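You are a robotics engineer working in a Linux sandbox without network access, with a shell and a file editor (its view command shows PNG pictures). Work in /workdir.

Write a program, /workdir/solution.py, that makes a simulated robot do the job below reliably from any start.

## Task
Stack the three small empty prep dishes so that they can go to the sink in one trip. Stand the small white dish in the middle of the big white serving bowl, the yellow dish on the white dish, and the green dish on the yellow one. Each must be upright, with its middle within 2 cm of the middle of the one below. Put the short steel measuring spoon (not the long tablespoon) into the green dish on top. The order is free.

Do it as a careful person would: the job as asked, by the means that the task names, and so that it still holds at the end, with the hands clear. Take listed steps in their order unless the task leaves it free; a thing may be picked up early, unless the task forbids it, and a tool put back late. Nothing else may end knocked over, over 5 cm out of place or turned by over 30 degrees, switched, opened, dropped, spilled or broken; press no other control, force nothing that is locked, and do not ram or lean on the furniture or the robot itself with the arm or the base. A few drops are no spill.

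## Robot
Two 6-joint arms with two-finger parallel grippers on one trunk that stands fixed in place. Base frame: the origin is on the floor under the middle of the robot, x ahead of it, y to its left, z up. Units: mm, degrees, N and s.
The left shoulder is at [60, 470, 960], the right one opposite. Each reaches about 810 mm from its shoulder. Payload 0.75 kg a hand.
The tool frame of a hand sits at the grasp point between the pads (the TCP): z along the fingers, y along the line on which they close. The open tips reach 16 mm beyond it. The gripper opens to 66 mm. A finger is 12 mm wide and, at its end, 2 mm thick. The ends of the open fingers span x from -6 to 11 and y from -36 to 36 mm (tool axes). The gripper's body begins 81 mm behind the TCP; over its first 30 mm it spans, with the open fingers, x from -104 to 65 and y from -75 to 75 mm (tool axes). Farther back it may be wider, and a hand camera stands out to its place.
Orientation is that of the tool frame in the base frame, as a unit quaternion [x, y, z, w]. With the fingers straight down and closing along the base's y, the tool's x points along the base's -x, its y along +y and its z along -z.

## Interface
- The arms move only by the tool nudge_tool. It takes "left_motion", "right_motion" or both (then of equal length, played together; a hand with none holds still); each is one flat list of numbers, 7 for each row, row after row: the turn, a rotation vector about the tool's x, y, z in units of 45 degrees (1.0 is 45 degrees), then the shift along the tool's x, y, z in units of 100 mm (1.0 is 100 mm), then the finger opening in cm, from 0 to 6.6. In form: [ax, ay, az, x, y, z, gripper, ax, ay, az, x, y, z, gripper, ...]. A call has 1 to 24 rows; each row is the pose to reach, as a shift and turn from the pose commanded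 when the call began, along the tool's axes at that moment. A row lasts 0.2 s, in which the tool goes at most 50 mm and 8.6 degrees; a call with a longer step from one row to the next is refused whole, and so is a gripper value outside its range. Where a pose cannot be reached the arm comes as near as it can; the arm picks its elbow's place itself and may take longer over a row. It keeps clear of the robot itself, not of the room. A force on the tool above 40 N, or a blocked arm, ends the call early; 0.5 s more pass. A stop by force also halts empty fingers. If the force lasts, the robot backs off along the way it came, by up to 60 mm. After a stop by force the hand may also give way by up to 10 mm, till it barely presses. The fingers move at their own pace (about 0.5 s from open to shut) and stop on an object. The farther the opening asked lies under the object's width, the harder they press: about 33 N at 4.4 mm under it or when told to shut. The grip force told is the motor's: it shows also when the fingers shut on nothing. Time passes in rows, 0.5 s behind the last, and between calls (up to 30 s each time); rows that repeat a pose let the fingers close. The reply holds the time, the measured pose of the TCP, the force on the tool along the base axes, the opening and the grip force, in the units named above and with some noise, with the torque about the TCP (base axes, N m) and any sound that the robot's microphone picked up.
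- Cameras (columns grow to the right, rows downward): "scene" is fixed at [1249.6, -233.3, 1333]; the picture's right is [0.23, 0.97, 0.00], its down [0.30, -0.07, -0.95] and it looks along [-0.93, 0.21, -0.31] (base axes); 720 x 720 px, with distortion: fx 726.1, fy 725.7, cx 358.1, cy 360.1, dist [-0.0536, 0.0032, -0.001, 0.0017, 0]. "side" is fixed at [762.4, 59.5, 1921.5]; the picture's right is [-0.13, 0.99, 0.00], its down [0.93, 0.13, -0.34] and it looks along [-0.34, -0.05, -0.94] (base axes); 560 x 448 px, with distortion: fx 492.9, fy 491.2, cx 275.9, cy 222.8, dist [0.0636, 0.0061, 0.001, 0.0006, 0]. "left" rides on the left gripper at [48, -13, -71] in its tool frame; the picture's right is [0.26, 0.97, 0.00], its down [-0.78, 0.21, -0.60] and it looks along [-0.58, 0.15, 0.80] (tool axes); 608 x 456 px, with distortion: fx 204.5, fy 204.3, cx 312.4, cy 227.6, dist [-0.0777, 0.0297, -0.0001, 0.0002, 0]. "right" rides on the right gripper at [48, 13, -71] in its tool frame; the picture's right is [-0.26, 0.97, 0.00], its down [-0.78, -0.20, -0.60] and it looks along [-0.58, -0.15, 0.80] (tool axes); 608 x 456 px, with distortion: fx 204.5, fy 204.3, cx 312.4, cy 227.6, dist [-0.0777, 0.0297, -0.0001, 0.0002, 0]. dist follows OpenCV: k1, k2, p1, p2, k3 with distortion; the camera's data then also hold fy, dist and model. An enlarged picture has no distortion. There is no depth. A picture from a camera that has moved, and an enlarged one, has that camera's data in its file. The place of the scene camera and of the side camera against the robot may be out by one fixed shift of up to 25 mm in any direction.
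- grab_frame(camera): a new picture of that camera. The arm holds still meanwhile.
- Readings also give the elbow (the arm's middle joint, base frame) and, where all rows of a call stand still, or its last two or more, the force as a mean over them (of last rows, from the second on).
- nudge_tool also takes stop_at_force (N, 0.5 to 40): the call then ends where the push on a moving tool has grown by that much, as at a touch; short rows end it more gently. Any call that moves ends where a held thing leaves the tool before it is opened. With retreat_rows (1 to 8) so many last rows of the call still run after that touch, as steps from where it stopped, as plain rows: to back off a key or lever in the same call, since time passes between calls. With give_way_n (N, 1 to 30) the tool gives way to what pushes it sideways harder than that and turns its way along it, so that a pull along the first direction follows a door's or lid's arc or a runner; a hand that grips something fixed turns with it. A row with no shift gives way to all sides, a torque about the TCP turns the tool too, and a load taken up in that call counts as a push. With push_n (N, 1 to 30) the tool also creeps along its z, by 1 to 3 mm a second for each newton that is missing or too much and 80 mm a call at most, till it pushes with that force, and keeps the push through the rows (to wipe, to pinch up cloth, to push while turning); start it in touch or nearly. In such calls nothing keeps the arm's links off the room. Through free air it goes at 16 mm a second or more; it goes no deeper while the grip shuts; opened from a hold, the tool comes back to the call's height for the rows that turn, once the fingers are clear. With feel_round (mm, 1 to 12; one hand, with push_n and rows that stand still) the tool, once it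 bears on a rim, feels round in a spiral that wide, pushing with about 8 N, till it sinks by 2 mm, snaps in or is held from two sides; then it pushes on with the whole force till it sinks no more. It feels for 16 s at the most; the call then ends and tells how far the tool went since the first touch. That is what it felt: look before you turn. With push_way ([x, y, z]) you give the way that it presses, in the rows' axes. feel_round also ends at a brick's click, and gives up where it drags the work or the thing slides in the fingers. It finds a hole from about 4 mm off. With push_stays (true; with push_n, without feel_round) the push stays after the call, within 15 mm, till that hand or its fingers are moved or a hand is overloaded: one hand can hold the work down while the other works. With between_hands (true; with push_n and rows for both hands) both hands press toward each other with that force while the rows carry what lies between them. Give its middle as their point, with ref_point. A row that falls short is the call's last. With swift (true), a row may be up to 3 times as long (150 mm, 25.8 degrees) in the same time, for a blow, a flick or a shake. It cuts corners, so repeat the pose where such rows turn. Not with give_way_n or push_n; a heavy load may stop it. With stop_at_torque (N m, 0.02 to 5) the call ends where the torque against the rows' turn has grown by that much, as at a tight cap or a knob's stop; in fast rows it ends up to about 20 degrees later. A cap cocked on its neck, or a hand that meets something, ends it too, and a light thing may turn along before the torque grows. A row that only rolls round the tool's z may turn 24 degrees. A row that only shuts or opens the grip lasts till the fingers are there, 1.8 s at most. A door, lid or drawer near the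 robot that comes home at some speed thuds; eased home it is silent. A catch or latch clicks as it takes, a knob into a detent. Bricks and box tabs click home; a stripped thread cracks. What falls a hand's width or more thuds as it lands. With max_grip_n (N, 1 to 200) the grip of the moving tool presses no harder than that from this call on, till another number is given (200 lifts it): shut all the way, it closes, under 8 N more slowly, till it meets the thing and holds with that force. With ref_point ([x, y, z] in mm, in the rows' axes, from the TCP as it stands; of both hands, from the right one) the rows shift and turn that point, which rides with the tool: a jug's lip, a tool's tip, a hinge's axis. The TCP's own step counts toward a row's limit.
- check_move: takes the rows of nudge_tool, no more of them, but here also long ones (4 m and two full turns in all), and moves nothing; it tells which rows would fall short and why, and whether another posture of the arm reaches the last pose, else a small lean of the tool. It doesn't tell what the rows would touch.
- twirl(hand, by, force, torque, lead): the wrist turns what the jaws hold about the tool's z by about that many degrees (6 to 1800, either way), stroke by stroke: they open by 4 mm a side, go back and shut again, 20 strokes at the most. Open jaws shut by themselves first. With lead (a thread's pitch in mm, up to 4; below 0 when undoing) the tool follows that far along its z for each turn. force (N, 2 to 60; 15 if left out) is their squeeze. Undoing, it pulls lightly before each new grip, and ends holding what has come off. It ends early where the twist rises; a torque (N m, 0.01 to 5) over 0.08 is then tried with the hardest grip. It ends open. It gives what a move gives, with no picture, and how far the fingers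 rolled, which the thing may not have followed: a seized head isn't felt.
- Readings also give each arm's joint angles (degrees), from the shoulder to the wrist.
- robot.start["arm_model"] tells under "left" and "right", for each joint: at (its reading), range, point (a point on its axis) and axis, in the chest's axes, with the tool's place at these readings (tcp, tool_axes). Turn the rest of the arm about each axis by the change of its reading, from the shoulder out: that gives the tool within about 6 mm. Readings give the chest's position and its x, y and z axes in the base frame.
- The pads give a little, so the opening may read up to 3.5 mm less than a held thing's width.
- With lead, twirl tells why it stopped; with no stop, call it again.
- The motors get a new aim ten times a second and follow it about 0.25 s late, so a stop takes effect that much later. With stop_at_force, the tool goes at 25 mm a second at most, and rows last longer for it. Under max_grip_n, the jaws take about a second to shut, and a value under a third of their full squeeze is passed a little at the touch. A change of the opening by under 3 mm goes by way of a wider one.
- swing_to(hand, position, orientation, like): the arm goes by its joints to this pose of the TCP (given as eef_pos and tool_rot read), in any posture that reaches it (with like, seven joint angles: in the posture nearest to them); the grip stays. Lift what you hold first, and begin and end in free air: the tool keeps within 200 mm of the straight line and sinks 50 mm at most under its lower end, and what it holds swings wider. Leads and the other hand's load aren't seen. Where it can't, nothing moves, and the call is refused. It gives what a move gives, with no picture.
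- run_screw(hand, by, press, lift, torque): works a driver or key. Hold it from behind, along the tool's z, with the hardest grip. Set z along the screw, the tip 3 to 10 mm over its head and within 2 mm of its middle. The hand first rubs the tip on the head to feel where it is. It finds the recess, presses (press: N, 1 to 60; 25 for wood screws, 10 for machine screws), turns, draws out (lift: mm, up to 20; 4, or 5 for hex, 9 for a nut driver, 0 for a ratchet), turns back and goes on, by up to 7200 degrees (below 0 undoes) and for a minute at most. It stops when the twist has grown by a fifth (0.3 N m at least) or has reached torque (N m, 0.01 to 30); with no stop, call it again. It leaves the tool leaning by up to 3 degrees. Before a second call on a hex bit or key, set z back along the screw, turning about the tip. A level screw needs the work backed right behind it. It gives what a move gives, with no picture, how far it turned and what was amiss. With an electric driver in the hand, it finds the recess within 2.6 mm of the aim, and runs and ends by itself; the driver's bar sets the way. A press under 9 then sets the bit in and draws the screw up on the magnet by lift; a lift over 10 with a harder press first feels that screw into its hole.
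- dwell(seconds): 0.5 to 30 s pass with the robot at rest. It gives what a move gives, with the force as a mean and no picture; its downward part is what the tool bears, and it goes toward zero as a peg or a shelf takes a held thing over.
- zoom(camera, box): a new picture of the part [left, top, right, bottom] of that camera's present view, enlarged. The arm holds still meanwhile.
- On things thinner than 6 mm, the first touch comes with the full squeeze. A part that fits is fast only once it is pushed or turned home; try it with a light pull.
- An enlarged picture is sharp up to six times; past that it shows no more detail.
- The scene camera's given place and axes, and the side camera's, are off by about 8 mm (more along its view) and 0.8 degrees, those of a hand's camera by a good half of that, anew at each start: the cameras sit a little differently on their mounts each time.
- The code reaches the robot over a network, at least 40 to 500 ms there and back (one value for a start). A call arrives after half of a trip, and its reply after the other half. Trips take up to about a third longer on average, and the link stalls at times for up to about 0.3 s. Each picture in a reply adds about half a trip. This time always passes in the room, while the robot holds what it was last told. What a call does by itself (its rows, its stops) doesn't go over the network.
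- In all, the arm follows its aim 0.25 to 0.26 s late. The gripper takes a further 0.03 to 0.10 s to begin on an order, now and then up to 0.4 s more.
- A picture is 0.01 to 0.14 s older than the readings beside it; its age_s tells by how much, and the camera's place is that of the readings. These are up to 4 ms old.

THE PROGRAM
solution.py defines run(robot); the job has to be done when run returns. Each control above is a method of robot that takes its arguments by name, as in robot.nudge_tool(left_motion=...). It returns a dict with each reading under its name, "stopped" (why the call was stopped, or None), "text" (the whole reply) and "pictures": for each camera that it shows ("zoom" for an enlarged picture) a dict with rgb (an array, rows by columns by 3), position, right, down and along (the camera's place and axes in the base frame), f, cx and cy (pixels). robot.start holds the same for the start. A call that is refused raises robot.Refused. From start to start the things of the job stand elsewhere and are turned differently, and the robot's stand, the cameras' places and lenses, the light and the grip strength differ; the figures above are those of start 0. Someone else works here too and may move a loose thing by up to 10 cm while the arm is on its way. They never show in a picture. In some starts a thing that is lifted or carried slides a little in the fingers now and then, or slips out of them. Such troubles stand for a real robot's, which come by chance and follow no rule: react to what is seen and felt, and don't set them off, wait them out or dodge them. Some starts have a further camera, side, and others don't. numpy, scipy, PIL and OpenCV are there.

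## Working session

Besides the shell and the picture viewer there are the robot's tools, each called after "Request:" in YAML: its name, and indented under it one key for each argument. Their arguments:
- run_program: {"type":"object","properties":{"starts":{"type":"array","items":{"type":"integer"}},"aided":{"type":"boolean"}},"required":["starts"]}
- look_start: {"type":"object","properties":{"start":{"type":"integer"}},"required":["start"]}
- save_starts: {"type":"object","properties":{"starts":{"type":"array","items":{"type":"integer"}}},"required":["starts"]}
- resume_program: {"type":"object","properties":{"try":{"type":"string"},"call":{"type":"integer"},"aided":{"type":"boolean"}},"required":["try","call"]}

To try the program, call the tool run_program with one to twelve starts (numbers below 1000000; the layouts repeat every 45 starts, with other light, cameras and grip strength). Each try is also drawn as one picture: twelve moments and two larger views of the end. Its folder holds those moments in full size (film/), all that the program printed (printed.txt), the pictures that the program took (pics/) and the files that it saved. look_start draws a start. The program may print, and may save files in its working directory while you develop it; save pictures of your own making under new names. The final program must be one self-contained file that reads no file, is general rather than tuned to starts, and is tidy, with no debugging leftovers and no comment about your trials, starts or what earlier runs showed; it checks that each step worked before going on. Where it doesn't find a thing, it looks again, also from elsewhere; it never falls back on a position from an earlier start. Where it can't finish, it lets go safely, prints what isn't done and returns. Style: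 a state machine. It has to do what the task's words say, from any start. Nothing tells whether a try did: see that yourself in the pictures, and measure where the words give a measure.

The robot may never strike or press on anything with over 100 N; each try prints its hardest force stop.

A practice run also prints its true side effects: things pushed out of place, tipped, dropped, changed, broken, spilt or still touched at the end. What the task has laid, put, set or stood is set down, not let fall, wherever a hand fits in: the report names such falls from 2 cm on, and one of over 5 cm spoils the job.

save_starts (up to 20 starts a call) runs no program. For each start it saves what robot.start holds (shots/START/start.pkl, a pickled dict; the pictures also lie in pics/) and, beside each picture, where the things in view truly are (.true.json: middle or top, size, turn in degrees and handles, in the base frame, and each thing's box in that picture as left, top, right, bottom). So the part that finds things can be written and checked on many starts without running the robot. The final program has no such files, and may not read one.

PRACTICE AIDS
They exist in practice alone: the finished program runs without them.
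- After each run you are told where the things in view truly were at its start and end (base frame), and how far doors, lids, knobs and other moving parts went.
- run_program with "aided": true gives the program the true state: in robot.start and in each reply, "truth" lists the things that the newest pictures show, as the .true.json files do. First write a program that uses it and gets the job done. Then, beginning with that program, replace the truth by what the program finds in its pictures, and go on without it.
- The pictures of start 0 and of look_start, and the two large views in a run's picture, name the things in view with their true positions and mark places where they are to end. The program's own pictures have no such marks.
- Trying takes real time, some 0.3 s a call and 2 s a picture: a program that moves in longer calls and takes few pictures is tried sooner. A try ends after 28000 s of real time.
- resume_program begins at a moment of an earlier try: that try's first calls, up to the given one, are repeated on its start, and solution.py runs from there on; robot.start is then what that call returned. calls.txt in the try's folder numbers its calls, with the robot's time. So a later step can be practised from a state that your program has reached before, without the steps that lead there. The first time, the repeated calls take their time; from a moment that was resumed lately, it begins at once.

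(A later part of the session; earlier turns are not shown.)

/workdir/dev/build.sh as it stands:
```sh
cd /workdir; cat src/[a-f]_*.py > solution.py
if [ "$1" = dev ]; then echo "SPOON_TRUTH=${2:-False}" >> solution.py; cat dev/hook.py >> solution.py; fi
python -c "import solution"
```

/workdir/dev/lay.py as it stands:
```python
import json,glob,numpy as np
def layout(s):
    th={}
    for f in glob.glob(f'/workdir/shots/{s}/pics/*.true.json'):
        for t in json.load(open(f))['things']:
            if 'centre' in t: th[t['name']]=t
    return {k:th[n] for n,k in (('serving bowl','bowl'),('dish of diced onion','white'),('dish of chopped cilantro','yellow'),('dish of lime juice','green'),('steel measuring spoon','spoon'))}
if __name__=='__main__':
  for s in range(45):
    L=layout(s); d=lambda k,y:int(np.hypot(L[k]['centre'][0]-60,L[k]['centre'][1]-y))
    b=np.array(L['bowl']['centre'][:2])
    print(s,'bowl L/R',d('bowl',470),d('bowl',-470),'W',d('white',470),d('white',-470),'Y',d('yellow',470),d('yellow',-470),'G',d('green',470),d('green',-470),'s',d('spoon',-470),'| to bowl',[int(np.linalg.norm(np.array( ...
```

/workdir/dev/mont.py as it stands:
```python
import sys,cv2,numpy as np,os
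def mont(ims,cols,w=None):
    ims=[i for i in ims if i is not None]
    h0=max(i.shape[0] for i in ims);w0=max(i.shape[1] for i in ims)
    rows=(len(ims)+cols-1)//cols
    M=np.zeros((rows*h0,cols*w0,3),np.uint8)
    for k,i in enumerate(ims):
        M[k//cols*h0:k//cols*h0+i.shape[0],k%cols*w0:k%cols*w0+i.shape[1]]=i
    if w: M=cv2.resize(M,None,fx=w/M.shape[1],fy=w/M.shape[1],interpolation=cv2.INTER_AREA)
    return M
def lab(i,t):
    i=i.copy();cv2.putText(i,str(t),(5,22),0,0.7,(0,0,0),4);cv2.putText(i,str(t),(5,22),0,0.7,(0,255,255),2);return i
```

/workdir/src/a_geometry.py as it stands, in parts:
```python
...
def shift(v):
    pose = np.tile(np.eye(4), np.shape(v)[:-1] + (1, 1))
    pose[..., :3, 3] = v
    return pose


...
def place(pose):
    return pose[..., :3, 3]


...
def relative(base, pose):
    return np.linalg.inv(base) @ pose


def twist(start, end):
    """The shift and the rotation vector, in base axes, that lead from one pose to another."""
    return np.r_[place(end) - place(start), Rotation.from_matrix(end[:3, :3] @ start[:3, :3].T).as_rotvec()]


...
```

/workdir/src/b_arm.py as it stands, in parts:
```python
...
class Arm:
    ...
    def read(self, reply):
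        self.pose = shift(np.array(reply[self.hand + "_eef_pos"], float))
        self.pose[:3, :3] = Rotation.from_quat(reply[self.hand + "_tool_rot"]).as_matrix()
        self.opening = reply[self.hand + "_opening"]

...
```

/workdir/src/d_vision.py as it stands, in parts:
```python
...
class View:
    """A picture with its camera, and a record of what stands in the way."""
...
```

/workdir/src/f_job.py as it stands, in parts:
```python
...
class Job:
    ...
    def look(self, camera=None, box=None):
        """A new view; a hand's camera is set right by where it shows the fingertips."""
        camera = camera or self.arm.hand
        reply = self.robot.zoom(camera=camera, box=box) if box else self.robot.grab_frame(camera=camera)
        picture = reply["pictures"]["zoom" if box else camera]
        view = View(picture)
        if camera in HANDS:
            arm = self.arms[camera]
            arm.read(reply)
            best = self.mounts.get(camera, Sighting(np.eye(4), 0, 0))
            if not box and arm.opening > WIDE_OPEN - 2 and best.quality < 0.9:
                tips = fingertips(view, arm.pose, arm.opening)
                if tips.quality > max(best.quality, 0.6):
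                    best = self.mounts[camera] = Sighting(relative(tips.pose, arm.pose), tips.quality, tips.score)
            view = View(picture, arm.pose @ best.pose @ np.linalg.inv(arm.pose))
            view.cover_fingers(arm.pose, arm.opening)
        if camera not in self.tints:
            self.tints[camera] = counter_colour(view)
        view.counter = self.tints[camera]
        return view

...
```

Request:
run_program:
  starts: [1]
  aided: true

```text
start 1: the program ran to its end; ended at 8 s after 3 calls; force stops 0; side effects: none; picture: runs/008_start1/film.png
truly, at the start (base frame, mm): dish of diced onion middle [313.0, 249.0, 933.0], turned 34.0 degrees; serving bowl top [454.0, -13.0, 918.0], turned 71.0 degrees; dish of chopped cilantro middle [445.0, 227.0, 933.0], turned 98.0 degrees; dish of lime juice middle [501.0, -251.0, 933.0], turned -83.0 degrees; steel measuring spoon middle [324.0, -299.0, 919.0], turned 180.0 degrees; serving bowl middle [454.0, -13.0, 960.0], turned 71.0 degrees; potato masher middle [560.0, 360.0, 940.0], turned -90.0 degrees; fork middle [640.0, 360.0, 921.0], turned -90.0 degrees
truly, at the end (base frame, mm): dish of diced onion middle [313.0, 249.0, 933.0], turned 34.0 degrees; serving bowl top [454.0, -13.0, 918.0], turned 71.0 degrees; dish of chopped cilantro middle [445.0, 227.0, 933.0], turned 98.0 degrees; dish of lime juice middle [501.0, -251.0, 933.0], turned -83.0 degrees; steel measuring spoon middle [324.0, -299.0, 919.0], turned 180.0 degrees; potato masher middle [560.0, 360.0, 940.0], turned -90.0 degrees; serving bowl middle [454.0, -13.0, 960.0], turned 71.0 degrees
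Traceback (most recent call last):
  File "solution.py", line 1170, in run
    try: job.run()
         ~~~~~~~^^
  File "solution.py", line 752, in run
    state = getattr(self, state.name.lower())()
  File "solution.py", line 1147, in g
    spy.state=st.name; nx=f(); k=job.name; a=job.arm; x=''
                          ~^^
  File "solution.py", line 915, in survey
    views.append(self.look(hand))
                 ~~~~~~~~~^^^^^^
  File "solution.py", line 765, in look
    reply = self.robot.zoom(camera=camera, box=box) if box else self.robot.grab_frame(camera=camera)
                                                                ~~~~~~~~~~~~~~~~~~~~~^^^^^^^^^^^^^^^
  File "solution.py", line 1135, in f
    r=getattr(s.r,name)(**kw); s.n+=1; s.upd(r); j=s.job; s.t=r['time_s']
                                                              ~^^^^^^^^^^
KeyError: 'time_s'
```

```bash
cd /workdir; wc -l src/*; python - <<'E'
import pickle
L=pickle.load(open('/workdir/runs/004_start0/log.pkl','rb'))
for t,r in L:
    if t in('grab','zs'): print(t,list(r),r['text'][:300])
E
sed -i "s/s.t=r\['time_s'\]/s.t=r.get('time_s',s.t)/" dev/hook.py
```

```text
   93 src/a_geometry.py
  166 src/b_arm.py
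  164 src/c_plan.py
  185 src/d_vision.py
   87 src/e_search.py
  421 src/f_job.py
 1116 total
zs ['stopped', 'text', '5.79 times; it has an f, cx and cy of its own', 'truth', 'pictures'] 5.79 times; it has an f, cx and cy of its own
grab ['stopped', 'text', 'taken', 'truth', 'pictures'] taken
```

```bash
cd /workdir; python - <<'E'
s=open('/workdir/src/f_job.py').read()
s=s.replace('''            arm.read(reply)
            best''','''            best''')
open('/workdir/src/f_job.py','w').write(s)
E
cat > /tmp/v.py <<'E'
exec(open('/workdir/dev/env.py').read())
L=pickle.load(open('/workdir/runs/007_start0/log.pkl','rb'))
D={'left':[],'right':[]}
for e in L:
    if 'pic' in e and e['cam']!='scene':
        p=shift(e['pose'][0]); p[:3,:3]=e['pose'][1]; D[e['h']].append(place(relative(p,View(e['pic']).camera)))
for h in D: d=np.array(D[h]); print(np.median(d,0),d.std(0),np.abs(d-np.median(d,0)).max(0))
E
python /tmp/v.py; sh dev/build.sh dev True
```

```text
[ 47.7 -12.9 -70.9] [0.2 0.2 0.3] [0.5 0.5 1.1]
[ 47.6  13.7 -71.8] [0.2 0.2 0.2] [0.5 0.3 0.5]
```

Request:
run_program:
  starts: [1]
  aided: true

```text
start 1: the program ran to its end; ended at 420 s after 212 calls; force stops 0; side effects: measuring spoon on the floor; picture: runs/009_start1/film.png
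truly, at the start (base frame, mm): dish of diced onion middle [313.0, 249.0, 933.0], turned 34.0 degrees; serving bowl top [454.0, -13.0, 918.0], turned 71.0 degrees; dish of chopped cilantro middle [445.0, 227.0, 933.0], turned 98.0 degrees; dish of lime juice middle [501.0, -251.0, 933.0], turned -83.0 degrees; steel measuring spoon middle [324.0, -299.0, 919.0], turned 180.0 degrees; serving bowl middle [454.0, -13.0, 960.0], turned 71.0 degrees; potato masher middle [560.0, 360.0, 940.0], turned -90.0 degrees; fork middle [640.0, 360.0, 921.0], turned -90.0 degrees
truly, at the end (base frame, mm): dish of diced onion middle [448.0, -23.0, 941.0], turned 64.0 degrees; serving bowl top [454.0, -13.0, 918.0], turned 71.0 degrees; dish of chopped cilantro middle [447.0, -20.0, 987.0], turned 85.0 degrees; dish of lime juice middle [447.0, -20.0, 1033.0], turned -43.0 degrees; steel measuring spoon middle [271.0, -422.0, 9.0], turned 105.0 degrees; potato masher middle [560.0, 360.0, 940.0], turned -90.0 degrees; serving bowl middle [454.0, -13.0, 960.0], turned 71.0 degrees
truly, parts that move: second worktop cupboard drawer slides from 0 (shut) to 340 (open) mm: 0 at the start, 0 to 0 on the way, 0 at the end; third worktop cupboard drawer slides from 0 (shut) to 340 (open) mm: 0 at the start, 0 to 0 on the way, 0 at the end; fourth worktop cupboard drawer slides from 0 (shut) to 340 (open) mm: 0 at the start, 0 to 0 on the way, 0 at the end
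CARRY: stopped in row 8 (left hand): the held thing left the tool; the commanded pose is now the measured one
RECOVER: stopped in row 1 (left hand): the held thing left the tool; the commanded pose is now the measured one
No way is free to bring the spoon to its place.
Not in place: spoon
```

```bash
cd /workdir; cat runs/009_start1/out.txt | cut -c1-170
```

```text
4     find bowl q0.77 s0.47 err [-11.  -45.6   2.5] tilt [-0.1  4.7]
4     find bowl q0.58 s0.34 err [ 380.  -124.1   10.3] tilt [1.8 4.2]
4     find white q0.91 s0.73 err [-13.2 -20.9   8.5] tilt [0.3 3.2]
4     find white MISS
4     find yellow q0.80 s0.53 err [-16.  -23.5   8.7] tilt [-1.6  3.7]
4     find yellow MISS
4     find green MISS
4     find green q0.64 s0.52 err [ -7.8 -21.4  -2.3] tilt [-1.1  1.6]
4     find spoon q1.00 s1.00 err [0. 0. 0.] tilt [0. 0.]
4     find spoon q1.00 s1.00 err [0. 0. 0.] tilt [0. 0.]
4 t7 SURVEY None left -> INSPECT open 66.0 
7     measure bowl q0.66 s0.53 err [  0.2 -22.   -4.3] tilt [1.7 2.5]
7 t16 INSPECT white right -> LOCATE open 66.0 [313.0, 249.0, 933.0] tilt 0
10     measure white q0.93 s0.84 err [-14.6 -15.4   7.7] tilt [0.4 4. ]
10 t24 LOCATE white left -> PLAN open 66.0 [313.0, 249.0, 933.0] tilt 0
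10 t24 PLAN white left -> APPROACH open 66.0 [313.0, 249.0, 933.0] tilt 0 tilt 25 tip [  3.5  42.  -15. ] stop None
13     measure white q0.79 s0.69 err [-6.5 -7.3  8.6] tilt [0.  4.6]
15     measure white q0.81 s0.72 err [-3.8 -4.5  8.9] tilt [0.2 4.5]
17     measure white q0.86 s0.76 err [-1.6 -0.6  8.8] tilt [-0.1  4.2]
17 t35 APPROACH white left -> GRASP open 30.0 [313.0, 249.0, 933.0] tilt 0
20     held True open 5.0 tip [  2.5  41.2 -16.8] tilt 25 err [-2.2 -1.2  9.2] [-0.4  3.2] 1
20 t40 GRASP white left -> CARRY open 5.0 [312.0, 246.0, 955.0] tilt 1
21   TEXT stopped in row 8 (left hand): the held thing left the tool; the commanded pose is now the measured one []
24 t48 RECOVER white left -> INSPECT open 30.0 [330.0, 269.0, 933.0] tilt 0
26     measure bowl q0.91 s0.74 err [-11.4 -11.8  10.9] tilt [2.1 3.4]
26 t53 INSPECT white left -> LOCATE open 66.0 [330.0, 269.0, 933.0] tilt 0
28     measure white q0.94 s0.82 err [-14.1 -17.1   8. ] tilt [-0.2  3.8]
28 t58 LOCATE white left -> PLAN open 66.0 [330.0, 269.0, 933.0] tilt 0
28 t58 PLAN white left -> APPROACH open 66.0 [330.0, 269.0, 933.0] tilt 0 tilt 25 tip [  3.5  42.  -15. ] stop None
31     measure white q0.79 s0.68 err [-5.8 -7.3  8.2] tilt [-0.1  4.6]
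33     measure white q0.82 s0.73 err [-2.8 -3.6  8.7] tilt [-0.2  4.4]
35     measure white q0.83 s0.74 err [-1.1 -0.   8.4] tilt [-0.4  4.2]
35 t69 APPROACH white left -> GRASP open 30.0 [330.0, 269.0, 933.0] tilt 0
38     held True open 5.1 tip [  2.6  41.2 -15.7] tilt 25 err [-2.5 -1.6  9.5] [-1.2  2.4] 2
38 t74 GRASP white left -> CARRY open 5.1 [331.0, 268.0, 955.0] tilt 2
41     held True open 4.6 tip [  2.6  41.2 -15.7] tilt 25 err [-6.5 -0.9  7.5] [2.6 2.5] 2
41     measure bowl q0.90 s0.54 err [-10.2  -6.4   8.3] tilt [1.7 2.8]
41 t83 CARRY white left -> SET_DOWN open 4.6 [401.0, 35.0, 1050.0] tilt 2
43     held True open 4.6 tip [  2.   41.  -14.7] tilt 23 err [-5.4 -0.8  7. ] [0.2 1.9] 2
43     measure bowl q0.64 s0.34 err [-10.3  -6.7   6.5] tilt [2.  3.4]
49 t99 SET_DOWN white left -> INSPECT open 29.6 [448.0, -23.0, 941.0] tilt 0
51     measure bowl q0.92 s0.78 err [-11.9 -12.6  11.5] tilt [2.  3.2]
51     measure white q0.73 s0.65 err [-16.1 -12.   15.9] tilt [1.4 4. ]
51 t103 INSPECT yellow left -> LOCATE open 65.6 [445.0, 227.0, 933.0] tilt 0
53     measure yellow q0.81 s0.73 err [ -9.5 -15.    7.9] tilt [-0.6  4.2]
53 t107 LOCATE yellow left -> PLAN open 65.6 [445.0, 227.0, 933.0] tilt 0
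53 t107 PLAN yellow left -> APPROACH open 65.6 [445.0, 227.0, 933.0] tilt 0 tilt 34 tip [  6.1  42.  -18. ] stop None
57     measure yellow q0.83 s0.69 err [-3.7 -2.7  9.3] tilt [0.9 3.7]
59     measure yellow q0.76 s0.67 err [-1.3 -0.2  9. ] tilt [0.3 4.4]
61     measure yellow q0.81 s0.69 err [0.7 3.9 8.7] tilt [-0.1  4.2]
61 t120 APPROACH yellow left -> GRASP open 29.6 [445.0, 227.0, 933.0] tilt 0
64     held False open 0.0 tip [  6.1  42.  -18. ] tilt 34 err [5.7 3.9 8.7] [-0.1  4.2] 0
64 t125 GRASP yellow left -> RECOVER open 0.0 [440.0, 227.0, 933.0] tilt 0
65   TEXT stopped in row 1 (left hand): the held thing left the tool; the commanded pose is now the measured one []
69 t134 RECOVER yellow left -> INSPECT open 30.0 [440.0, 227.0, 933.0] tilt 0
71     measure bowl q0.92 s0.78 err [-12.9 -13.1  11.5] tilt [2.1 3.3]
71 t138 INSPECT yellow left -> LOCATE open 66.0 [440.0, 227.0, 933.0] tilt 0
73     measure yellow q0.80 s0.70 err [ -8.5 -14.3   9.9] tilt [-0.1  4.9]
73 t142 LOCATE yellow left -> PLAN open 66.0 [440.0, 227.0, 933.0] tilt 0
73 t142 PLAN yellow left -> APPROACH open 66.0 [440.0, 227.0, 933.0] tilt 0 tilt 34 tip [  6.1  42.  -18. ] stop None
76     measure yellow q0.83 s0.68 err [-3.8 -3.4  9.7] tilt [0.9 3.7]
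78     measure yellow q0.74 s0.65 err [-1.9 -0.7  9.3] tilt [0.3 4.3]
80     measure yellow q0.81 s0.69 err [0.1 4.1 8.7] tilt [-0.   4.4]
80 t154 APPROACH yellow left -> GRASP open 30.0 [440.0, 227.0, 933.0] tilt 0
83     held True open 5.5 tip [  5.9  41.3 -19.2] tilt 34 err [0.4 3.6 8.9] [0.7 4.8] 1
83 t159 GRASP yellow left -> CARRY open 5.5 [437.0, 225.0, 954.0] tilt 1
86     held True open 5.0 tip [  5.4  40.7 -19.2] tilt 31 err [-5.1  1.8  9.6] [-1.3  4.3] 4
86     measure bowl q0.94 s0.60 err [-6.2 -3.8  9.1] tilt [1.7 3.7]
86 t166 CARRY yellow left -> SET_DOWN open 5.0 [401.0, 11.0, 1056.0] tilt 4
88     held True open 4.6 tip [  4.8  41.  -19. ] tilt 27 err [-3.8  1.9 10.4] [-1.7  5.4] 4
88     measure white q0.57 s0.45 err [-6.4 -0.4 15.1] tilt [1.8 4.9]
94 t182 SET_DOWN yellow left -> INSPECT open 29.6 [447.0, -20.0, 987.0] tilt 0
96     measure bowl q0.91 s0.77 err [-13.1 -13.4  12.2] tilt [2.1 3.3]
96     measure yellow q0.64 s0.58 err [-15.5 -10.7  14.2] tilt [0.7 4.6]
96 t186 INSPECT green left -> LOCATE open 65.6 [501.0, -251.0, 933.0] tilt 0
99     measure green q0.86 s0.77 err [ -6.  -11.8  -1.7] tilt [0.6 1.6]
99 t193 LOCATE green right -> PLAN open 66.0 [501.0, -251.0, 933.0] tilt 0
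99 t193 PLAN green right -> APPROACH open 66.0 [501.0, -251.0, 933.0] tilt 0 tilt 34 tip [  6.1  42.  -18. ] stop None
102     measure green q0.78 s0.70 err [-1.  -7.5 -1.7] tilt [0.8 2.3]
104     measure green q0.69 s0.62 err [-0.2 -5.6 -1.3] tilt [1.  2.5]
106     measure green q0.83 s0.71 err [ 0.7 -3.4 -1.6] tilt [1.  2.6]
106 t205 APPROACH green right -> GRASP open 30.0 [501.0, -251.0, 933.0] tilt 0
109     held True open 5.6 tip [  5.3  40.4 -18.1] tilt 32 err [ 0.2 -5.3 -1.6] [ 1. -1.] 4
109 t210 GRASP green right -> CARRY open 5.6 [500.0, -252.0, 952.0] tilt 4
112     held True open 5.6 tip [  5.3  39.6 -18. ] tilt 32 err [ 2.6 -6.3 -1.2] [0.6 5.6] 3
112     measure bowl q0.70 s0.45 err [  1.3 -16.9  -3. ] tilt [2.5 2.7]
112 t217 CARRY green right -> SET_DOWN open 5.6 [391.0, -67.0, 1118.0] tilt 3
114     held True open 5.6 tip [  5.4  39.9 -17.8] tilt 32 err [ 1.6 -5.4 -1.8] [0.9 3.7] 2
114     measure yellow q0.79 s0.65 err [ 0.6 -9.7 -2. ] tilt [-0.1  3.4]
122 t236 SET_DOWN green right -> INSPECT open 29.6 [447.0, -20.0, 1033.0] tilt 0
124     measure bowl q0.95 s0.79 err [  1.  -16.5  -7.3] tilt [0.4 3.1]
124     measure green q0.74 s0.66 err [  0.3 -15.7  -6.8] tilt [0.3 1.9]
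124 t239 INSPECT spoon right -> LOCATE open 65.6 [324.0, -299.0, 919.0] tilt 0
126     find spoon q1.00 s1.00 err [0. 0. 0.] tilt [0. 0.]
126     measure spoon q1.00 s1.00 err [0. 0. 0.] tilt [0. 0.]
126 t245 LOCATE spoon right -> PLAN open 65.6 [324.0, -299.0, 919.0] tilt 0
126 t245 PLAN spoon right -> APPROACH open 65.6 [324.0, -299.0, 919.0] tilt 0 tilt 0 tip [ 8.  -0.   5.4] stop None
129     find spoon q1.00 s1.00 err [0. 0. 0.] tilt [0. 0.]
129     measure spoon q1.00 s1.00 err [0. 0. 0.] tilt [0. 0.]
131     find spoon q1.00 s1.00 err [0. 0. 0.] tilt [0. 0.]
131     measure spoon q1.00 s1.00 err [0. 0. 0.] tilt [0. 0.]
132 t257 APPROACH spoon right -> GRASP open 29.6 [324.0, -299.0, 919.0] tilt 0
136 t265 GRASP spoon right -> LOCATE open 20.2 [322.0, -308.0, 920.0] tilt 51
138     find spoon q1.00 s1.00 err [0. 0. 0.] tilt [0. 0.]
138     measure spoon q1.00 s1.00 err [0. 0. 0.] tilt [0. 0.]
138 t268 LOCATE spoon right -> PLAN open 65.6 [322.0, -308.0, 920.0] tilt 51
138 t268 PLAN spoon right -> APPROACH open 65.6 [322.0, -308.0, 920.0] tilt 51 tilt 0 tip [ 8.  -0.   5.4] stop None
141     find spoon q1.00 s1.00 err [0. 0. 0.] tilt [0. 0.]
141     measure spoon q1.00 s1.00 err [0. 0. 0.] tilt [0. 0.]
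143     find spoon q1.00 s1.00 err [0. 0. 0.] tilt [0. 0.]
143     measure spoon q1.00 s1.00 err [0. 0. 0.] tilt [0. 0.]
144 t280 APPROACH spoon right -> GRASP open 29.6 [322.0, -308.0, 920.0] tilt 51
148 t288 GRASP spoon right -> LOCATE open 19.8 [318.0, -314.0, 920.0] tilt 51
150     find spoon q1.00 s1.00 err [0. 0. 0.] tilt [0. 0.]
150     measure spoon q1.00 s1.00 err [0. 0. 0.] tilt [0. 0.]
150 t291 LOCATE spoon right -> PLAN open 66.0 [318.0, -314.0, 920.0] tilt 51
150 t291 PLAN spoon right -> APPROACH open 66.0 [318.0, -314.0, 920.0] tilt 51 tilt 0 tip [ 8.  -0.   5.4] stop None
153     find spoon q1.00 s1.00 err [0. 0. 0.] tilt [0. 0.]
153     measure spoon q1.00 s1.00 err [0. 0. 0.] tilt [0. 0.]
155     find spoon q1.00 s1.00 err [0. 0. 0.] tilt [0. 0.]
155     measure spoon q1.00 s1.00 err [0. 0. 0.] tilt [0. 0.]
156 t303 APPROACH spoon right -> GRASP open 30.0 [318.0, -314.0, 920.0] tilt 51
160 t311 GRASP spoon right -> LOCATE open 19.8 [313.0, -321.0, 920.0] tilt 51
162     find spoon q1.00 s1.00 err [0. 0. 0.] tilt [0. 0.]
162     measure spoon q1.00 s1.00 err [0. 0. 0.] tilt [0. 0.]
162 t314 LOCATE spoon right -> PLAN open 66.0 [313.0, -321.0, 920.0] tilt 51
162 t314 PLAN spoon right -> APPROACH open 66.0 [313.0, -321.0, 920.0] tilt 51 tilt 0 tip [ 8.  -0.   5.4] stop None
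165     find spoon q1.00 s1.00 err [0. 0. 0.] tilt [0. 0.]
165     measure spoon q1.00 s1.00 err [0. 0. 0.] tilt [0. 0.]
167     find spoon q1.00 s1.00 err [0. 0. 0.] tilt [0. 0.]
167     measure spoon q1.00 s1.00 err [0. 0. 0.] tilt [0. 0.]
168 t326 APPROACH spoon right -> GRASP open 30.0 [313.0, -321.0, 920.0] tilt 51
172 t335 GRASP spoon right -> LOCATE open 19.8 [308.0, -327.0, 920.0] tilt 51
174     find spoon q1.00 s1.00 err [0. 0. 0.] tilt [0. 0.]
174     measure spoon q1.00 s1.00 err [0. 0. 0.] tilt [0. 0.]
174 t338 LOCATE spoon right -> PLAN open 65.9 [308.0, -327.0, 920.0] tilt 51
174 t338 PLAN spoon right -> APPROACH open 65.9 [308.0, -327.0, 920.0] tilt 51 tilt 0 tip [ 8.  -0.   5.4] stop None
177     find spoon q1.00 s1.00 err [0. 0. 0.] tilt [0. 0.]
177     measure spoon q1.00 s1.00 err [0. 0. 0.] tilt [0. 0.]
179     find spoon q1.00 s1.00 err [0. 0. 0.] tilt [0. 0.]
179     measure spoon q1.00 s1.00 err [0. 0. 0.] tilt [0. 0.]
180 t350 APPROACH spoon right -> GRASP open 29.9 [308.0, -327.0, 920.0] tilt 51
184 t358 GRASP spoon right -> LOCATE open 19.8 [301.0, -335.0, 920.0] tilt 51
186     find spoon q1.00 s1.00 err [0. 0. 0.] tilt [0. 0.]
186     measure spoon q1.00 s1.00 err [0. 0. 0.] tilt [0. 0.]
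186 t362 LOCATE spoon right -> PLAN open 65.9 [301.0, -335.0, 920.0] tilt 51
186 t362 PLAN spoon right -> APPROACH open 65.9 [301.0, -335.0, 920.0] tilt 51 tilt 0 tip [ 8.  -0.   5.4] stop None
189     find spoon q1.00 s1.00 err [0. 0. 0.] tilt [0. 0.]
189     measure spoon q1.00 s1.00 err [0. 0. 0.] tilt [0. 0.]
191     find spoon q1.00 s1.00 err [0. 0. 0.] tilt [0. 0.]
191     measure spoon q1.00 s1.00 err [0. 0. 0.] tilt [0. 0.]
192 t374 APPROACH spoon right -> GRASP open 29.9 [301.0, -335.0, 920.0] tilt 51
196 t382 GRASP spoon right -> LOCATE open 19.7 [292.0, -342.0, 919.0] tilt 30
198     find spoon q1.00 s1.00 err [0. 0. 0.] tilt [0. 0.]
198     measure spoon q1.00 s1.00 err [0. 0. 0.] tilt [0. 0.]
198 t386 LOCATE spoon right -> PLAN open 65.7 [292.0, -342.0, 919.0] tilt 30
198 t386 PLAN spoon right -> APPROACH open 65.7 [292.0, -342.0, 919.0] tilt 30 tilt 0 tip [ 8.  -0.   5.4] stop None
201     find spoon q1.00 s1.00 err [0. 0. 0.] tilt [0. 0.]
201     measure spoon q1.00 s1.00 err [0. 0. 0.] tilt [0. 0.]
203     find spoon q1.00 s1.00 err [0. 0. 0.] tilt [0. 0.]
203     measure spoon q1.00 s1.00 err [0. 0. 0.] tilt [0. 0.]
204 t398 APPROACH spoon right -> GRASP open 29.7 [292.0, -342.0, 919.0] tilt 30
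207   TEXT None ['heard: thud, thud']
208 t407 GRASP spoon right -> LOCATE open 19.8 [271.0, -422.0, 9.0] tilt 0
210     find spoon q1.00 s1.00 err [0. 0. 0.] tilt [0. 0.]
210     measure spoon q1.00 s1.00 err [0. 0. 0.] tilt [0. 0.]
210 t411 LOCATE spoon right -> PLAN open 66.0 [271.0, -422.0, 9.0] tilt 0
210 t411 PLAN spoon right -> FINISH open 66.0 [271.0, -422.0, 9.0] tilt 0
212 t419 FINISH spoon right -> None open 66.0 [271.0, -422.0, 9.0] tilt 0
```

View /workdir/runs/009_start1/film.png

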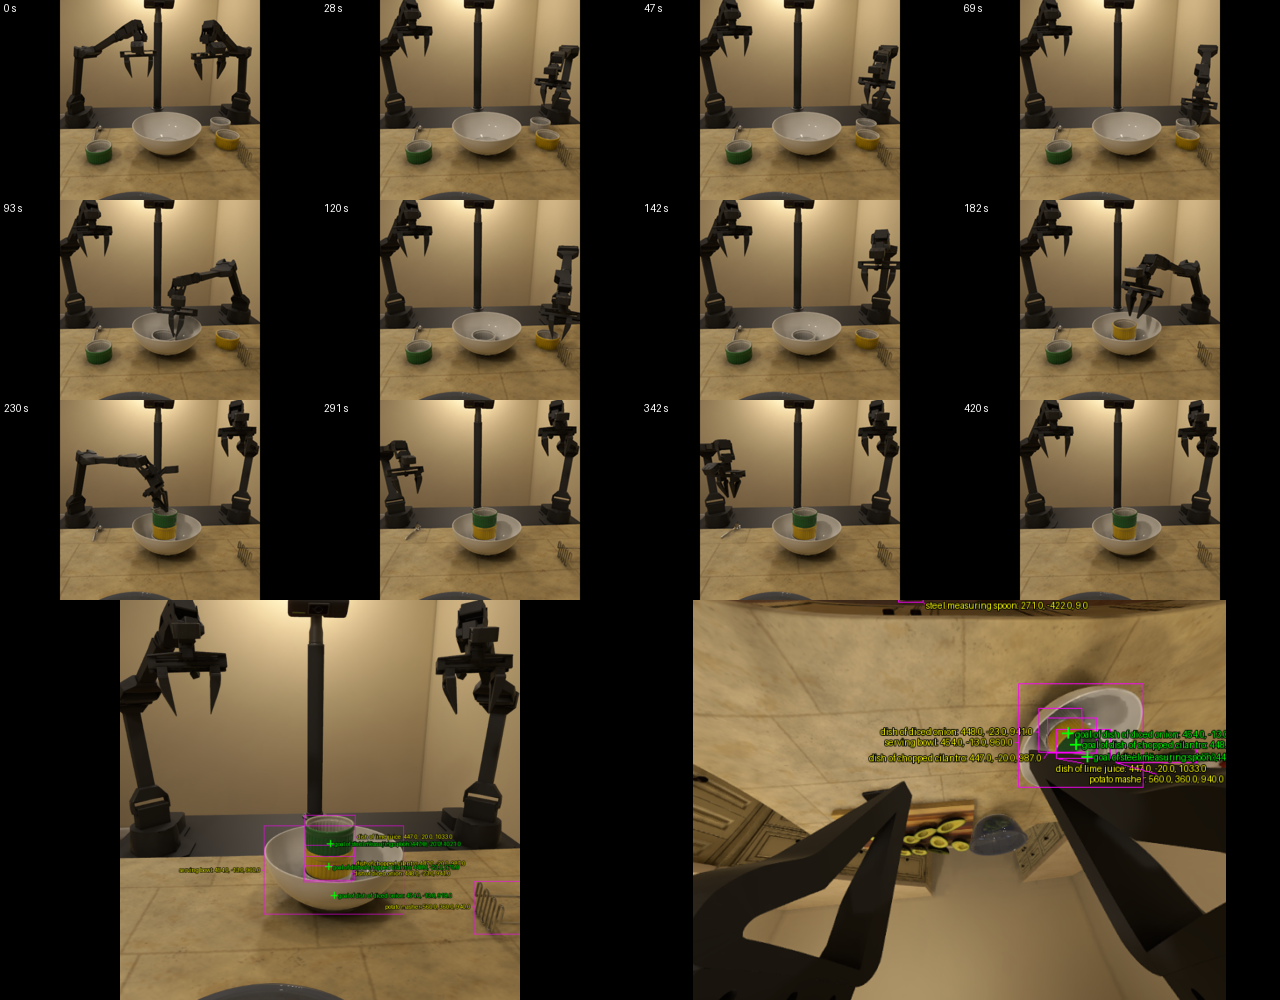

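```bash
cd /workdir; cat >> dev/env.py <<'E'
def runlog(run):
    d=glob.glob(f'/workdir/runs/{run}*')[0]; L,M=pickle.load(open(d+'/log.pkl','rb'))
    for e in L: e['dir']=d
    return L,M
def picture(e):
    f=glob.glob(e['dir']+'/pics/%03d_*.png'%e['n'])[0]; p=json.load(open(f[:-3]+'json')); p['rgb']=cv2.imread(f)[...,::-1]; return p
E
cat > /tmp/v.py <<'E'
exec(open('/workdir/dev/env.py').read())
L,M=runlog('009')
for e in L:
    if e['n'] in list(range(131,137))+[145,157,169,205,206,207] and e['call']=='nudge_tool': r=e['r']; print(e['n'],r['right_eef_pos'],r['right_opening'],r['right_finger_force'],e['T']['spoon']['centre'],e['T']['spoon']['tilt'],e['T']['spoon']['yaw'])
print(L[20]['r']['text']); print(L[20]['T']['white'])
ims=[lab(picture(L[n-1])['rgb'][...,::-1],n) for n in (3,4,126,131,138,143,41,43,51)]
cv2.imwrite('/tmp/m1.jpg',mont(ims,3))
for m in M:
    e=twist(m['want'],m['pose'])
    if m['n']<125: print(m['n'],m['h'][0],m['state'][:4],e[:3],end=' | ')
E
python /tmp/v.py
```

```text
132 [319.8, -299.4, 932.0] 29.6 0.0 [324.0, -299.0, 919.0] 0 180.0
133 [319.5, -299.8, 930.6] 0.2 33.1 [322.0, -303.0, 929.0] 89 172.0
134 [319.3, -299.8, 929.5] 20.2 0.0 [322.0, -308.0, 920.0] 51 175.0
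135 [320.0, -299.8, 957.4] 20.2 0.1 [322.0, -308.0, 920.0] 51 175.0
136 [321.4, -300.6, 1088.6] 20.2 0.1 [322.0, -308.0, 920.0] 51 175.0
145 [316.0, -306.6, 932.7] 1.8 33.3 [320.0, -310.0, 924.0] 91 165.0
157 [312.8, -313.7, 930.9] 1.8 32.8 [315.0, -318.0, 925.0] 90 158.0
169 [308.6, -320.1, 931.6] 1.8 33.2 [310.0, -325.0, 925.0] 90 153.0
205 [287.9, -339.9, 931.9] 1.8 33.0 [286.0, -346.0, 925.0] 90 133.0
206 [287.5, -339.9, 931.5] 19.8 0.1 [280.0, -348.0, 916.0] 74 146.0
207 [287.9, -339.7, 961.1] 19.8 0.1 [281.0, -393.0, 32.0] 126 36.0
time_s: 43.2
left_eef_pos: [333.6, 279.7, 1056.7]
left_tool_rot: [0.286, 0.927, -0.105, 0.217]
left_contact_force: [3.4, -4.1, 7.2]
left_moment: [0.23, 0.19, -0.02]
left_opening: 0.0
left_finger_force: 25.1
left_joint angles: [31.7, -22.2, 0.0, 117.3, 6.2, 57.5, -4.7]
left_elbow: [10.9, 500.0, 1259.8]
right_eef_pos: [287.7, -293.6, 1250.3]
right_tool_rot: [-0.131, 0.983, 0.017, 0.13]
right_contact_force: [-2.7, -2.5, -7.6]
right_moment: [0.17, -0.23, 0.06]
right_opening: 66.0
right_finger_force: 0.0
right_joint angles: [42.5, -11.4, 0.0, 65.3, -7.4, 112.6, 23.6]
right_elbow: [59.1, -471.1, 1266.0]
left joints allow a turn about the tool's z of: [170.0, -180.0]
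chest position: [0.1, -0.0, 960.0]
chest axes: [[1.0, 0.0, 0.0], [0.0, 1.0, 0.0], [0.0, 0.0, 1.0]]
stopped in row 8 (left hand): the held thing left the tool; the commanded pose is now the measured one
{'name': 'dish of diced onion', 'centre': [330.0, 269.0, 933.0], 'size': [90.0, 88.0, 46.0], 'yaw': 38.0, 'tilt': 0, 'foot_top_z': [910.0, 956.0]}Traceback (most recent call last):
  File "/tmp/v.py", line 6, in <module>
    ims=[lab(picture(L[n-1])['rgb'][...,::-1],n) for n in (3,4,126,131,138,143,41,43,51)]
             ~~~~~~~^^^^^^^^
  File "<string>", line 25, in picture
IndexError: list index out of range
```

View /tmp/m1.jpg

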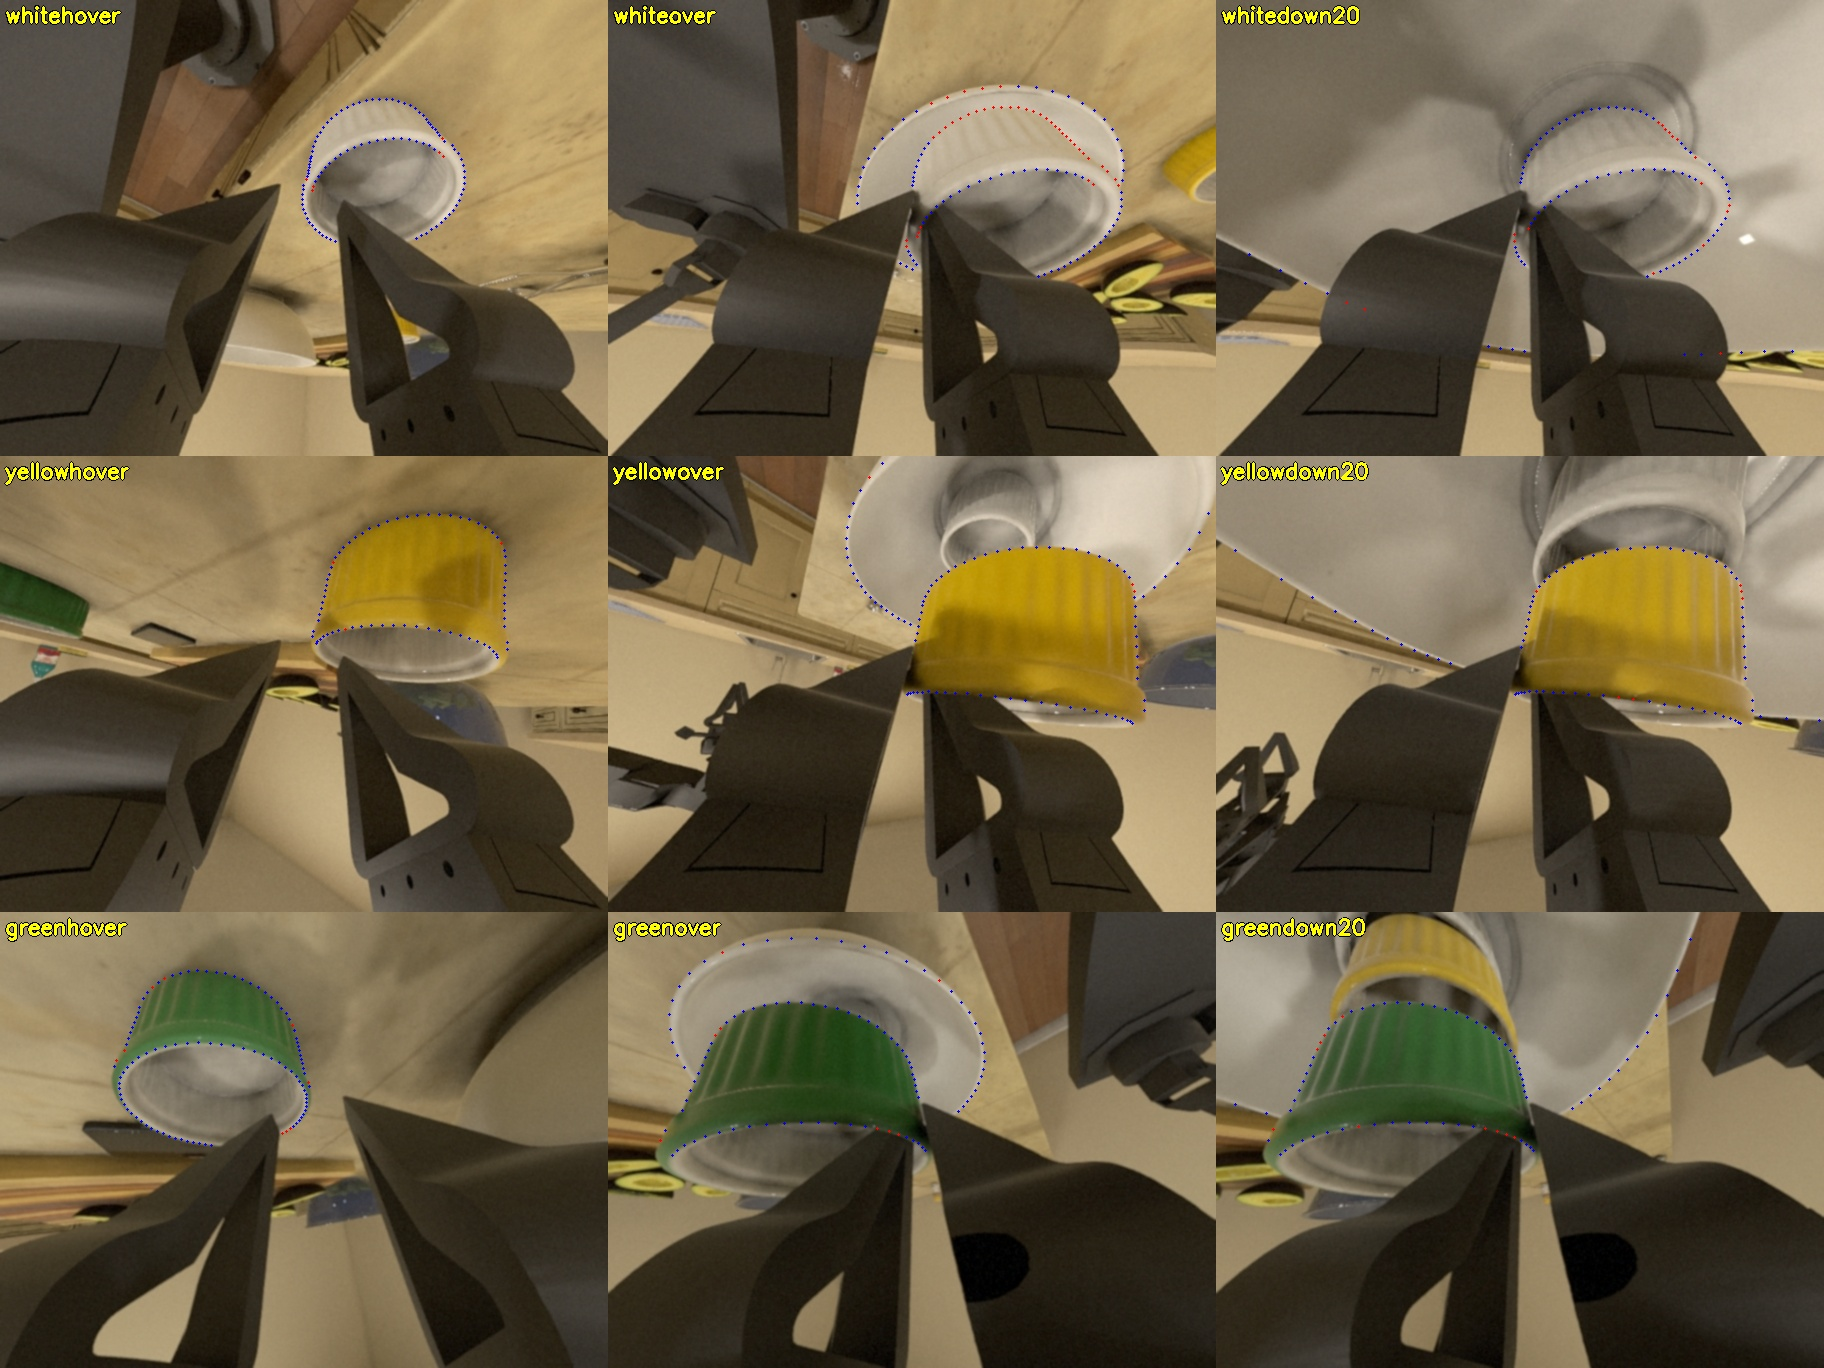

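```bash
cd /workdir; ls runs/009_start1/pics | grep png | tr '\n' ' '; grep -n grab runs/009_start1/calls.txt | cut -d' ' -f1 | cut -d: -f2 | tr '\n' ' '
```

```text
000_left.png 000_right.png 000_scene.png 000_side.png 004_left.png 005_right.png 009_right.png 013_left.png 017_left.png 019_left.png 022_left.png 025_left.png 034_left.png 036_left.png 041_left.png 043_left.png 046_left.png 049_left.png 054_left.png 056_left.png 067_left.png 070_left.png 075_left.png 077_left.png 080_left.png 083_left.png 092_left.png 095_left.png 098_left.png 101_left.png 103_left.png 106_left.png 110_left.png 112_left.png 122_left.png 126_right.png 129_right.png 131_right.png 134_right.png 137_right.png 141_right.png 143_right.png 154_right.png 157_right.png 160_right.png 162_right.png 170_right.png 174_right.png 176_right.png 184_right.png 187_right.png 189_right.png 197_right.png 200_right.png 203_right.png 210_right.png 214_right.png 216_right.png 224_right.png 227_right.png 229_right.png 237_right.png 240_right.png 242_right.png 250_right.png 3 4 7 10 13 15 17 20 26 28 31 33 35 38 41 43 51 53 57 59 61 64 71 73 76 78 80 83 86 88 96 99 102 104 106 109 112 114 124 126 129 131 138 141 143 150 153 155 162 165 167 174 177 179 186 189 191 198 201 203 210 
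```

```bash
cd /workdir; python - <<'E'
s=open('dev/env.py').read()
s=s.replace("    for e in L: e['dir']=d\n","    fs=iter(sorted((f for f in glob.glob(d+'/pics/*.png') if '/000_' not in f),key=lambda f:int(os.path.basename(f).split('_')[0])))\n    for e in L:\n        e['dir']=d\n        if e['call'] in('grab_frame','zoom'): e['file']=next(fs)\n")
s=s.replace("f=glob.glob(e['dir']+'/pics/%03d_*.png'%e['n'])[0];","f=e['file'];")
open('dev/env.py','w').write(s)
E
python /tmp/v.py | tail -1
```

```text
1 l SURV [-0.6  1.   0.2] | 2 r SURV [ 0.1 -1.  -2. ] | 5 l INSP [ 2.8 -1.7 -0.5] | 6 r INSP [ 1.6  1.8 -1.8] | 8 r LOCA [-0.4 -2.  -0.2] | 9 l LOCA [-0.7  1.1 -0.5] | 11 l APPR [-0.1 -0.3  0.1] | 12 l APPR [0.2 0.8 0.4] | 14 l APPR [-0.4 -0.6 -0.1] | 16 l APPR [-0.6 -0.3  0. ] | 19 l GRAS [-0.  -0.1 -2.7] | 24 l RECO [-0.1 -0.2 -2.3] | 25 l INSP [ 3.5 -2.5 -5.2] | 27 l LOCA [-2.8  0.9  6.6] | 29 l APPR [-0.5  2.7 -1.9] | 30 l APPR [-0.6 -0.6  0.7] | 32 l APPR [-1.6  0.3 -0.1] | 34 l APPR [-0.6  0.2  0.8] | 37 l GRAS [ 1.2  0.2 -1.3] | 39 l CARR [ 1.2 -1.4  0.5] | 40 l CARR [ 0.7 -2.2 -8.6] | 42 l SET_ [-1.3  3.  -8.4] | 44 l SET_ [0.1 0.6 1.7] | 45 l SET_ [ 1.   0.9 -1.1] | 46 l SET_ [ 1.6 -0.4  3.3] | 48 l SET_ [ 1.2 -1.1 12.9] | 49 l SET_ [-1.3 -0.8  1.6] | 50 l INSP [ 3.4 -4.7 -4.9] | 52 l LOCA [-1.1  2.2  3.5] | 54 l APPR [-1.8  2.2 -0.6] | 55 l APPR [-2.1 -0.9  6.3] | 56 l APPR [-0.1  0.4 -1.1] | 58 l APPR [-0.  -0.1  0.3] | 60 l APPR [-0.4 -0.5  0.7] | 63 l GRAS [-1.2  1.6 -3.2] | 68 l RECO [1.2 0.1 3.5] | 69 l RECO [ 0.5 -0.2  0.8] | 70 l INSP [ 0.2 -0.9  0.9] | 72 l LOCA [-0.2  0.2 -1. ] | 74 l APPR [-0.2 -0.4  0.6] | 75 l APPR [0.6 0.7 2.9] | 77 l APPR [ 0.1 -0.   0.7] | 79 l APPR [-0.8 -0.1 -1.2] | 82 l GRAS [-0.8  0.6 -4.2] | 84 l CARR [-0.   0.3  0.7] | 85 l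 CARR [ 1.9 -1.9 -5.7] | 87 l SET_ [-0.7 -0.1 -6.8] | 89 l SET_ [ 0.1 -0.3 -0.9] | 90 l SET_ [-0.6  1.2 -0.2] | 91 l SET_ [ 1.2  1.6 -0.9] | 93 l SET_ [ 0.7 -2.3  2.5] | 94 l SET_ [ 0.1  0.1 -0.3] | 95 l INSP [-3.  -0.4  6.4] | 97 l LOCA [-1.5  0.8  4.8] | 98 r LOCA [ 1.3  4.1 -6.6] | 100 r APPR [ 0.4 -0.6 -4.2] | 101 r APPR [-2.9  0.4  2.2] | 103 r APPR [0.6 0.5 0.6] | 105 r APPR [-1.1 -1.3  1. ] | 108 r GRAS [ 0.8  0.8 -4.4] | 110 r CARR [2.  1.5 0.8] | 111 r CARR [-0.2 -0.3 -0.3] | 113 r SET_ [-2.4 -0.4 -0.5] | 115 r SET_ [  1.5   0.7 -10.1] | 116 r SET_ [1.2 1.7 0.1] | 117 r SET_ [-0.4 -0.8  1.8] | 118 r SET_ [-2.2  0.1 -1.8] | 119 r SET_ [-0.3  0.8  3.9] | 121 r SET_ [ 0.9 -0.3  1. ] | 122 r SET_ [ 0.5  0.4 -0.4] | 123 r INSP [0.6 0.7 7.7] | 
```

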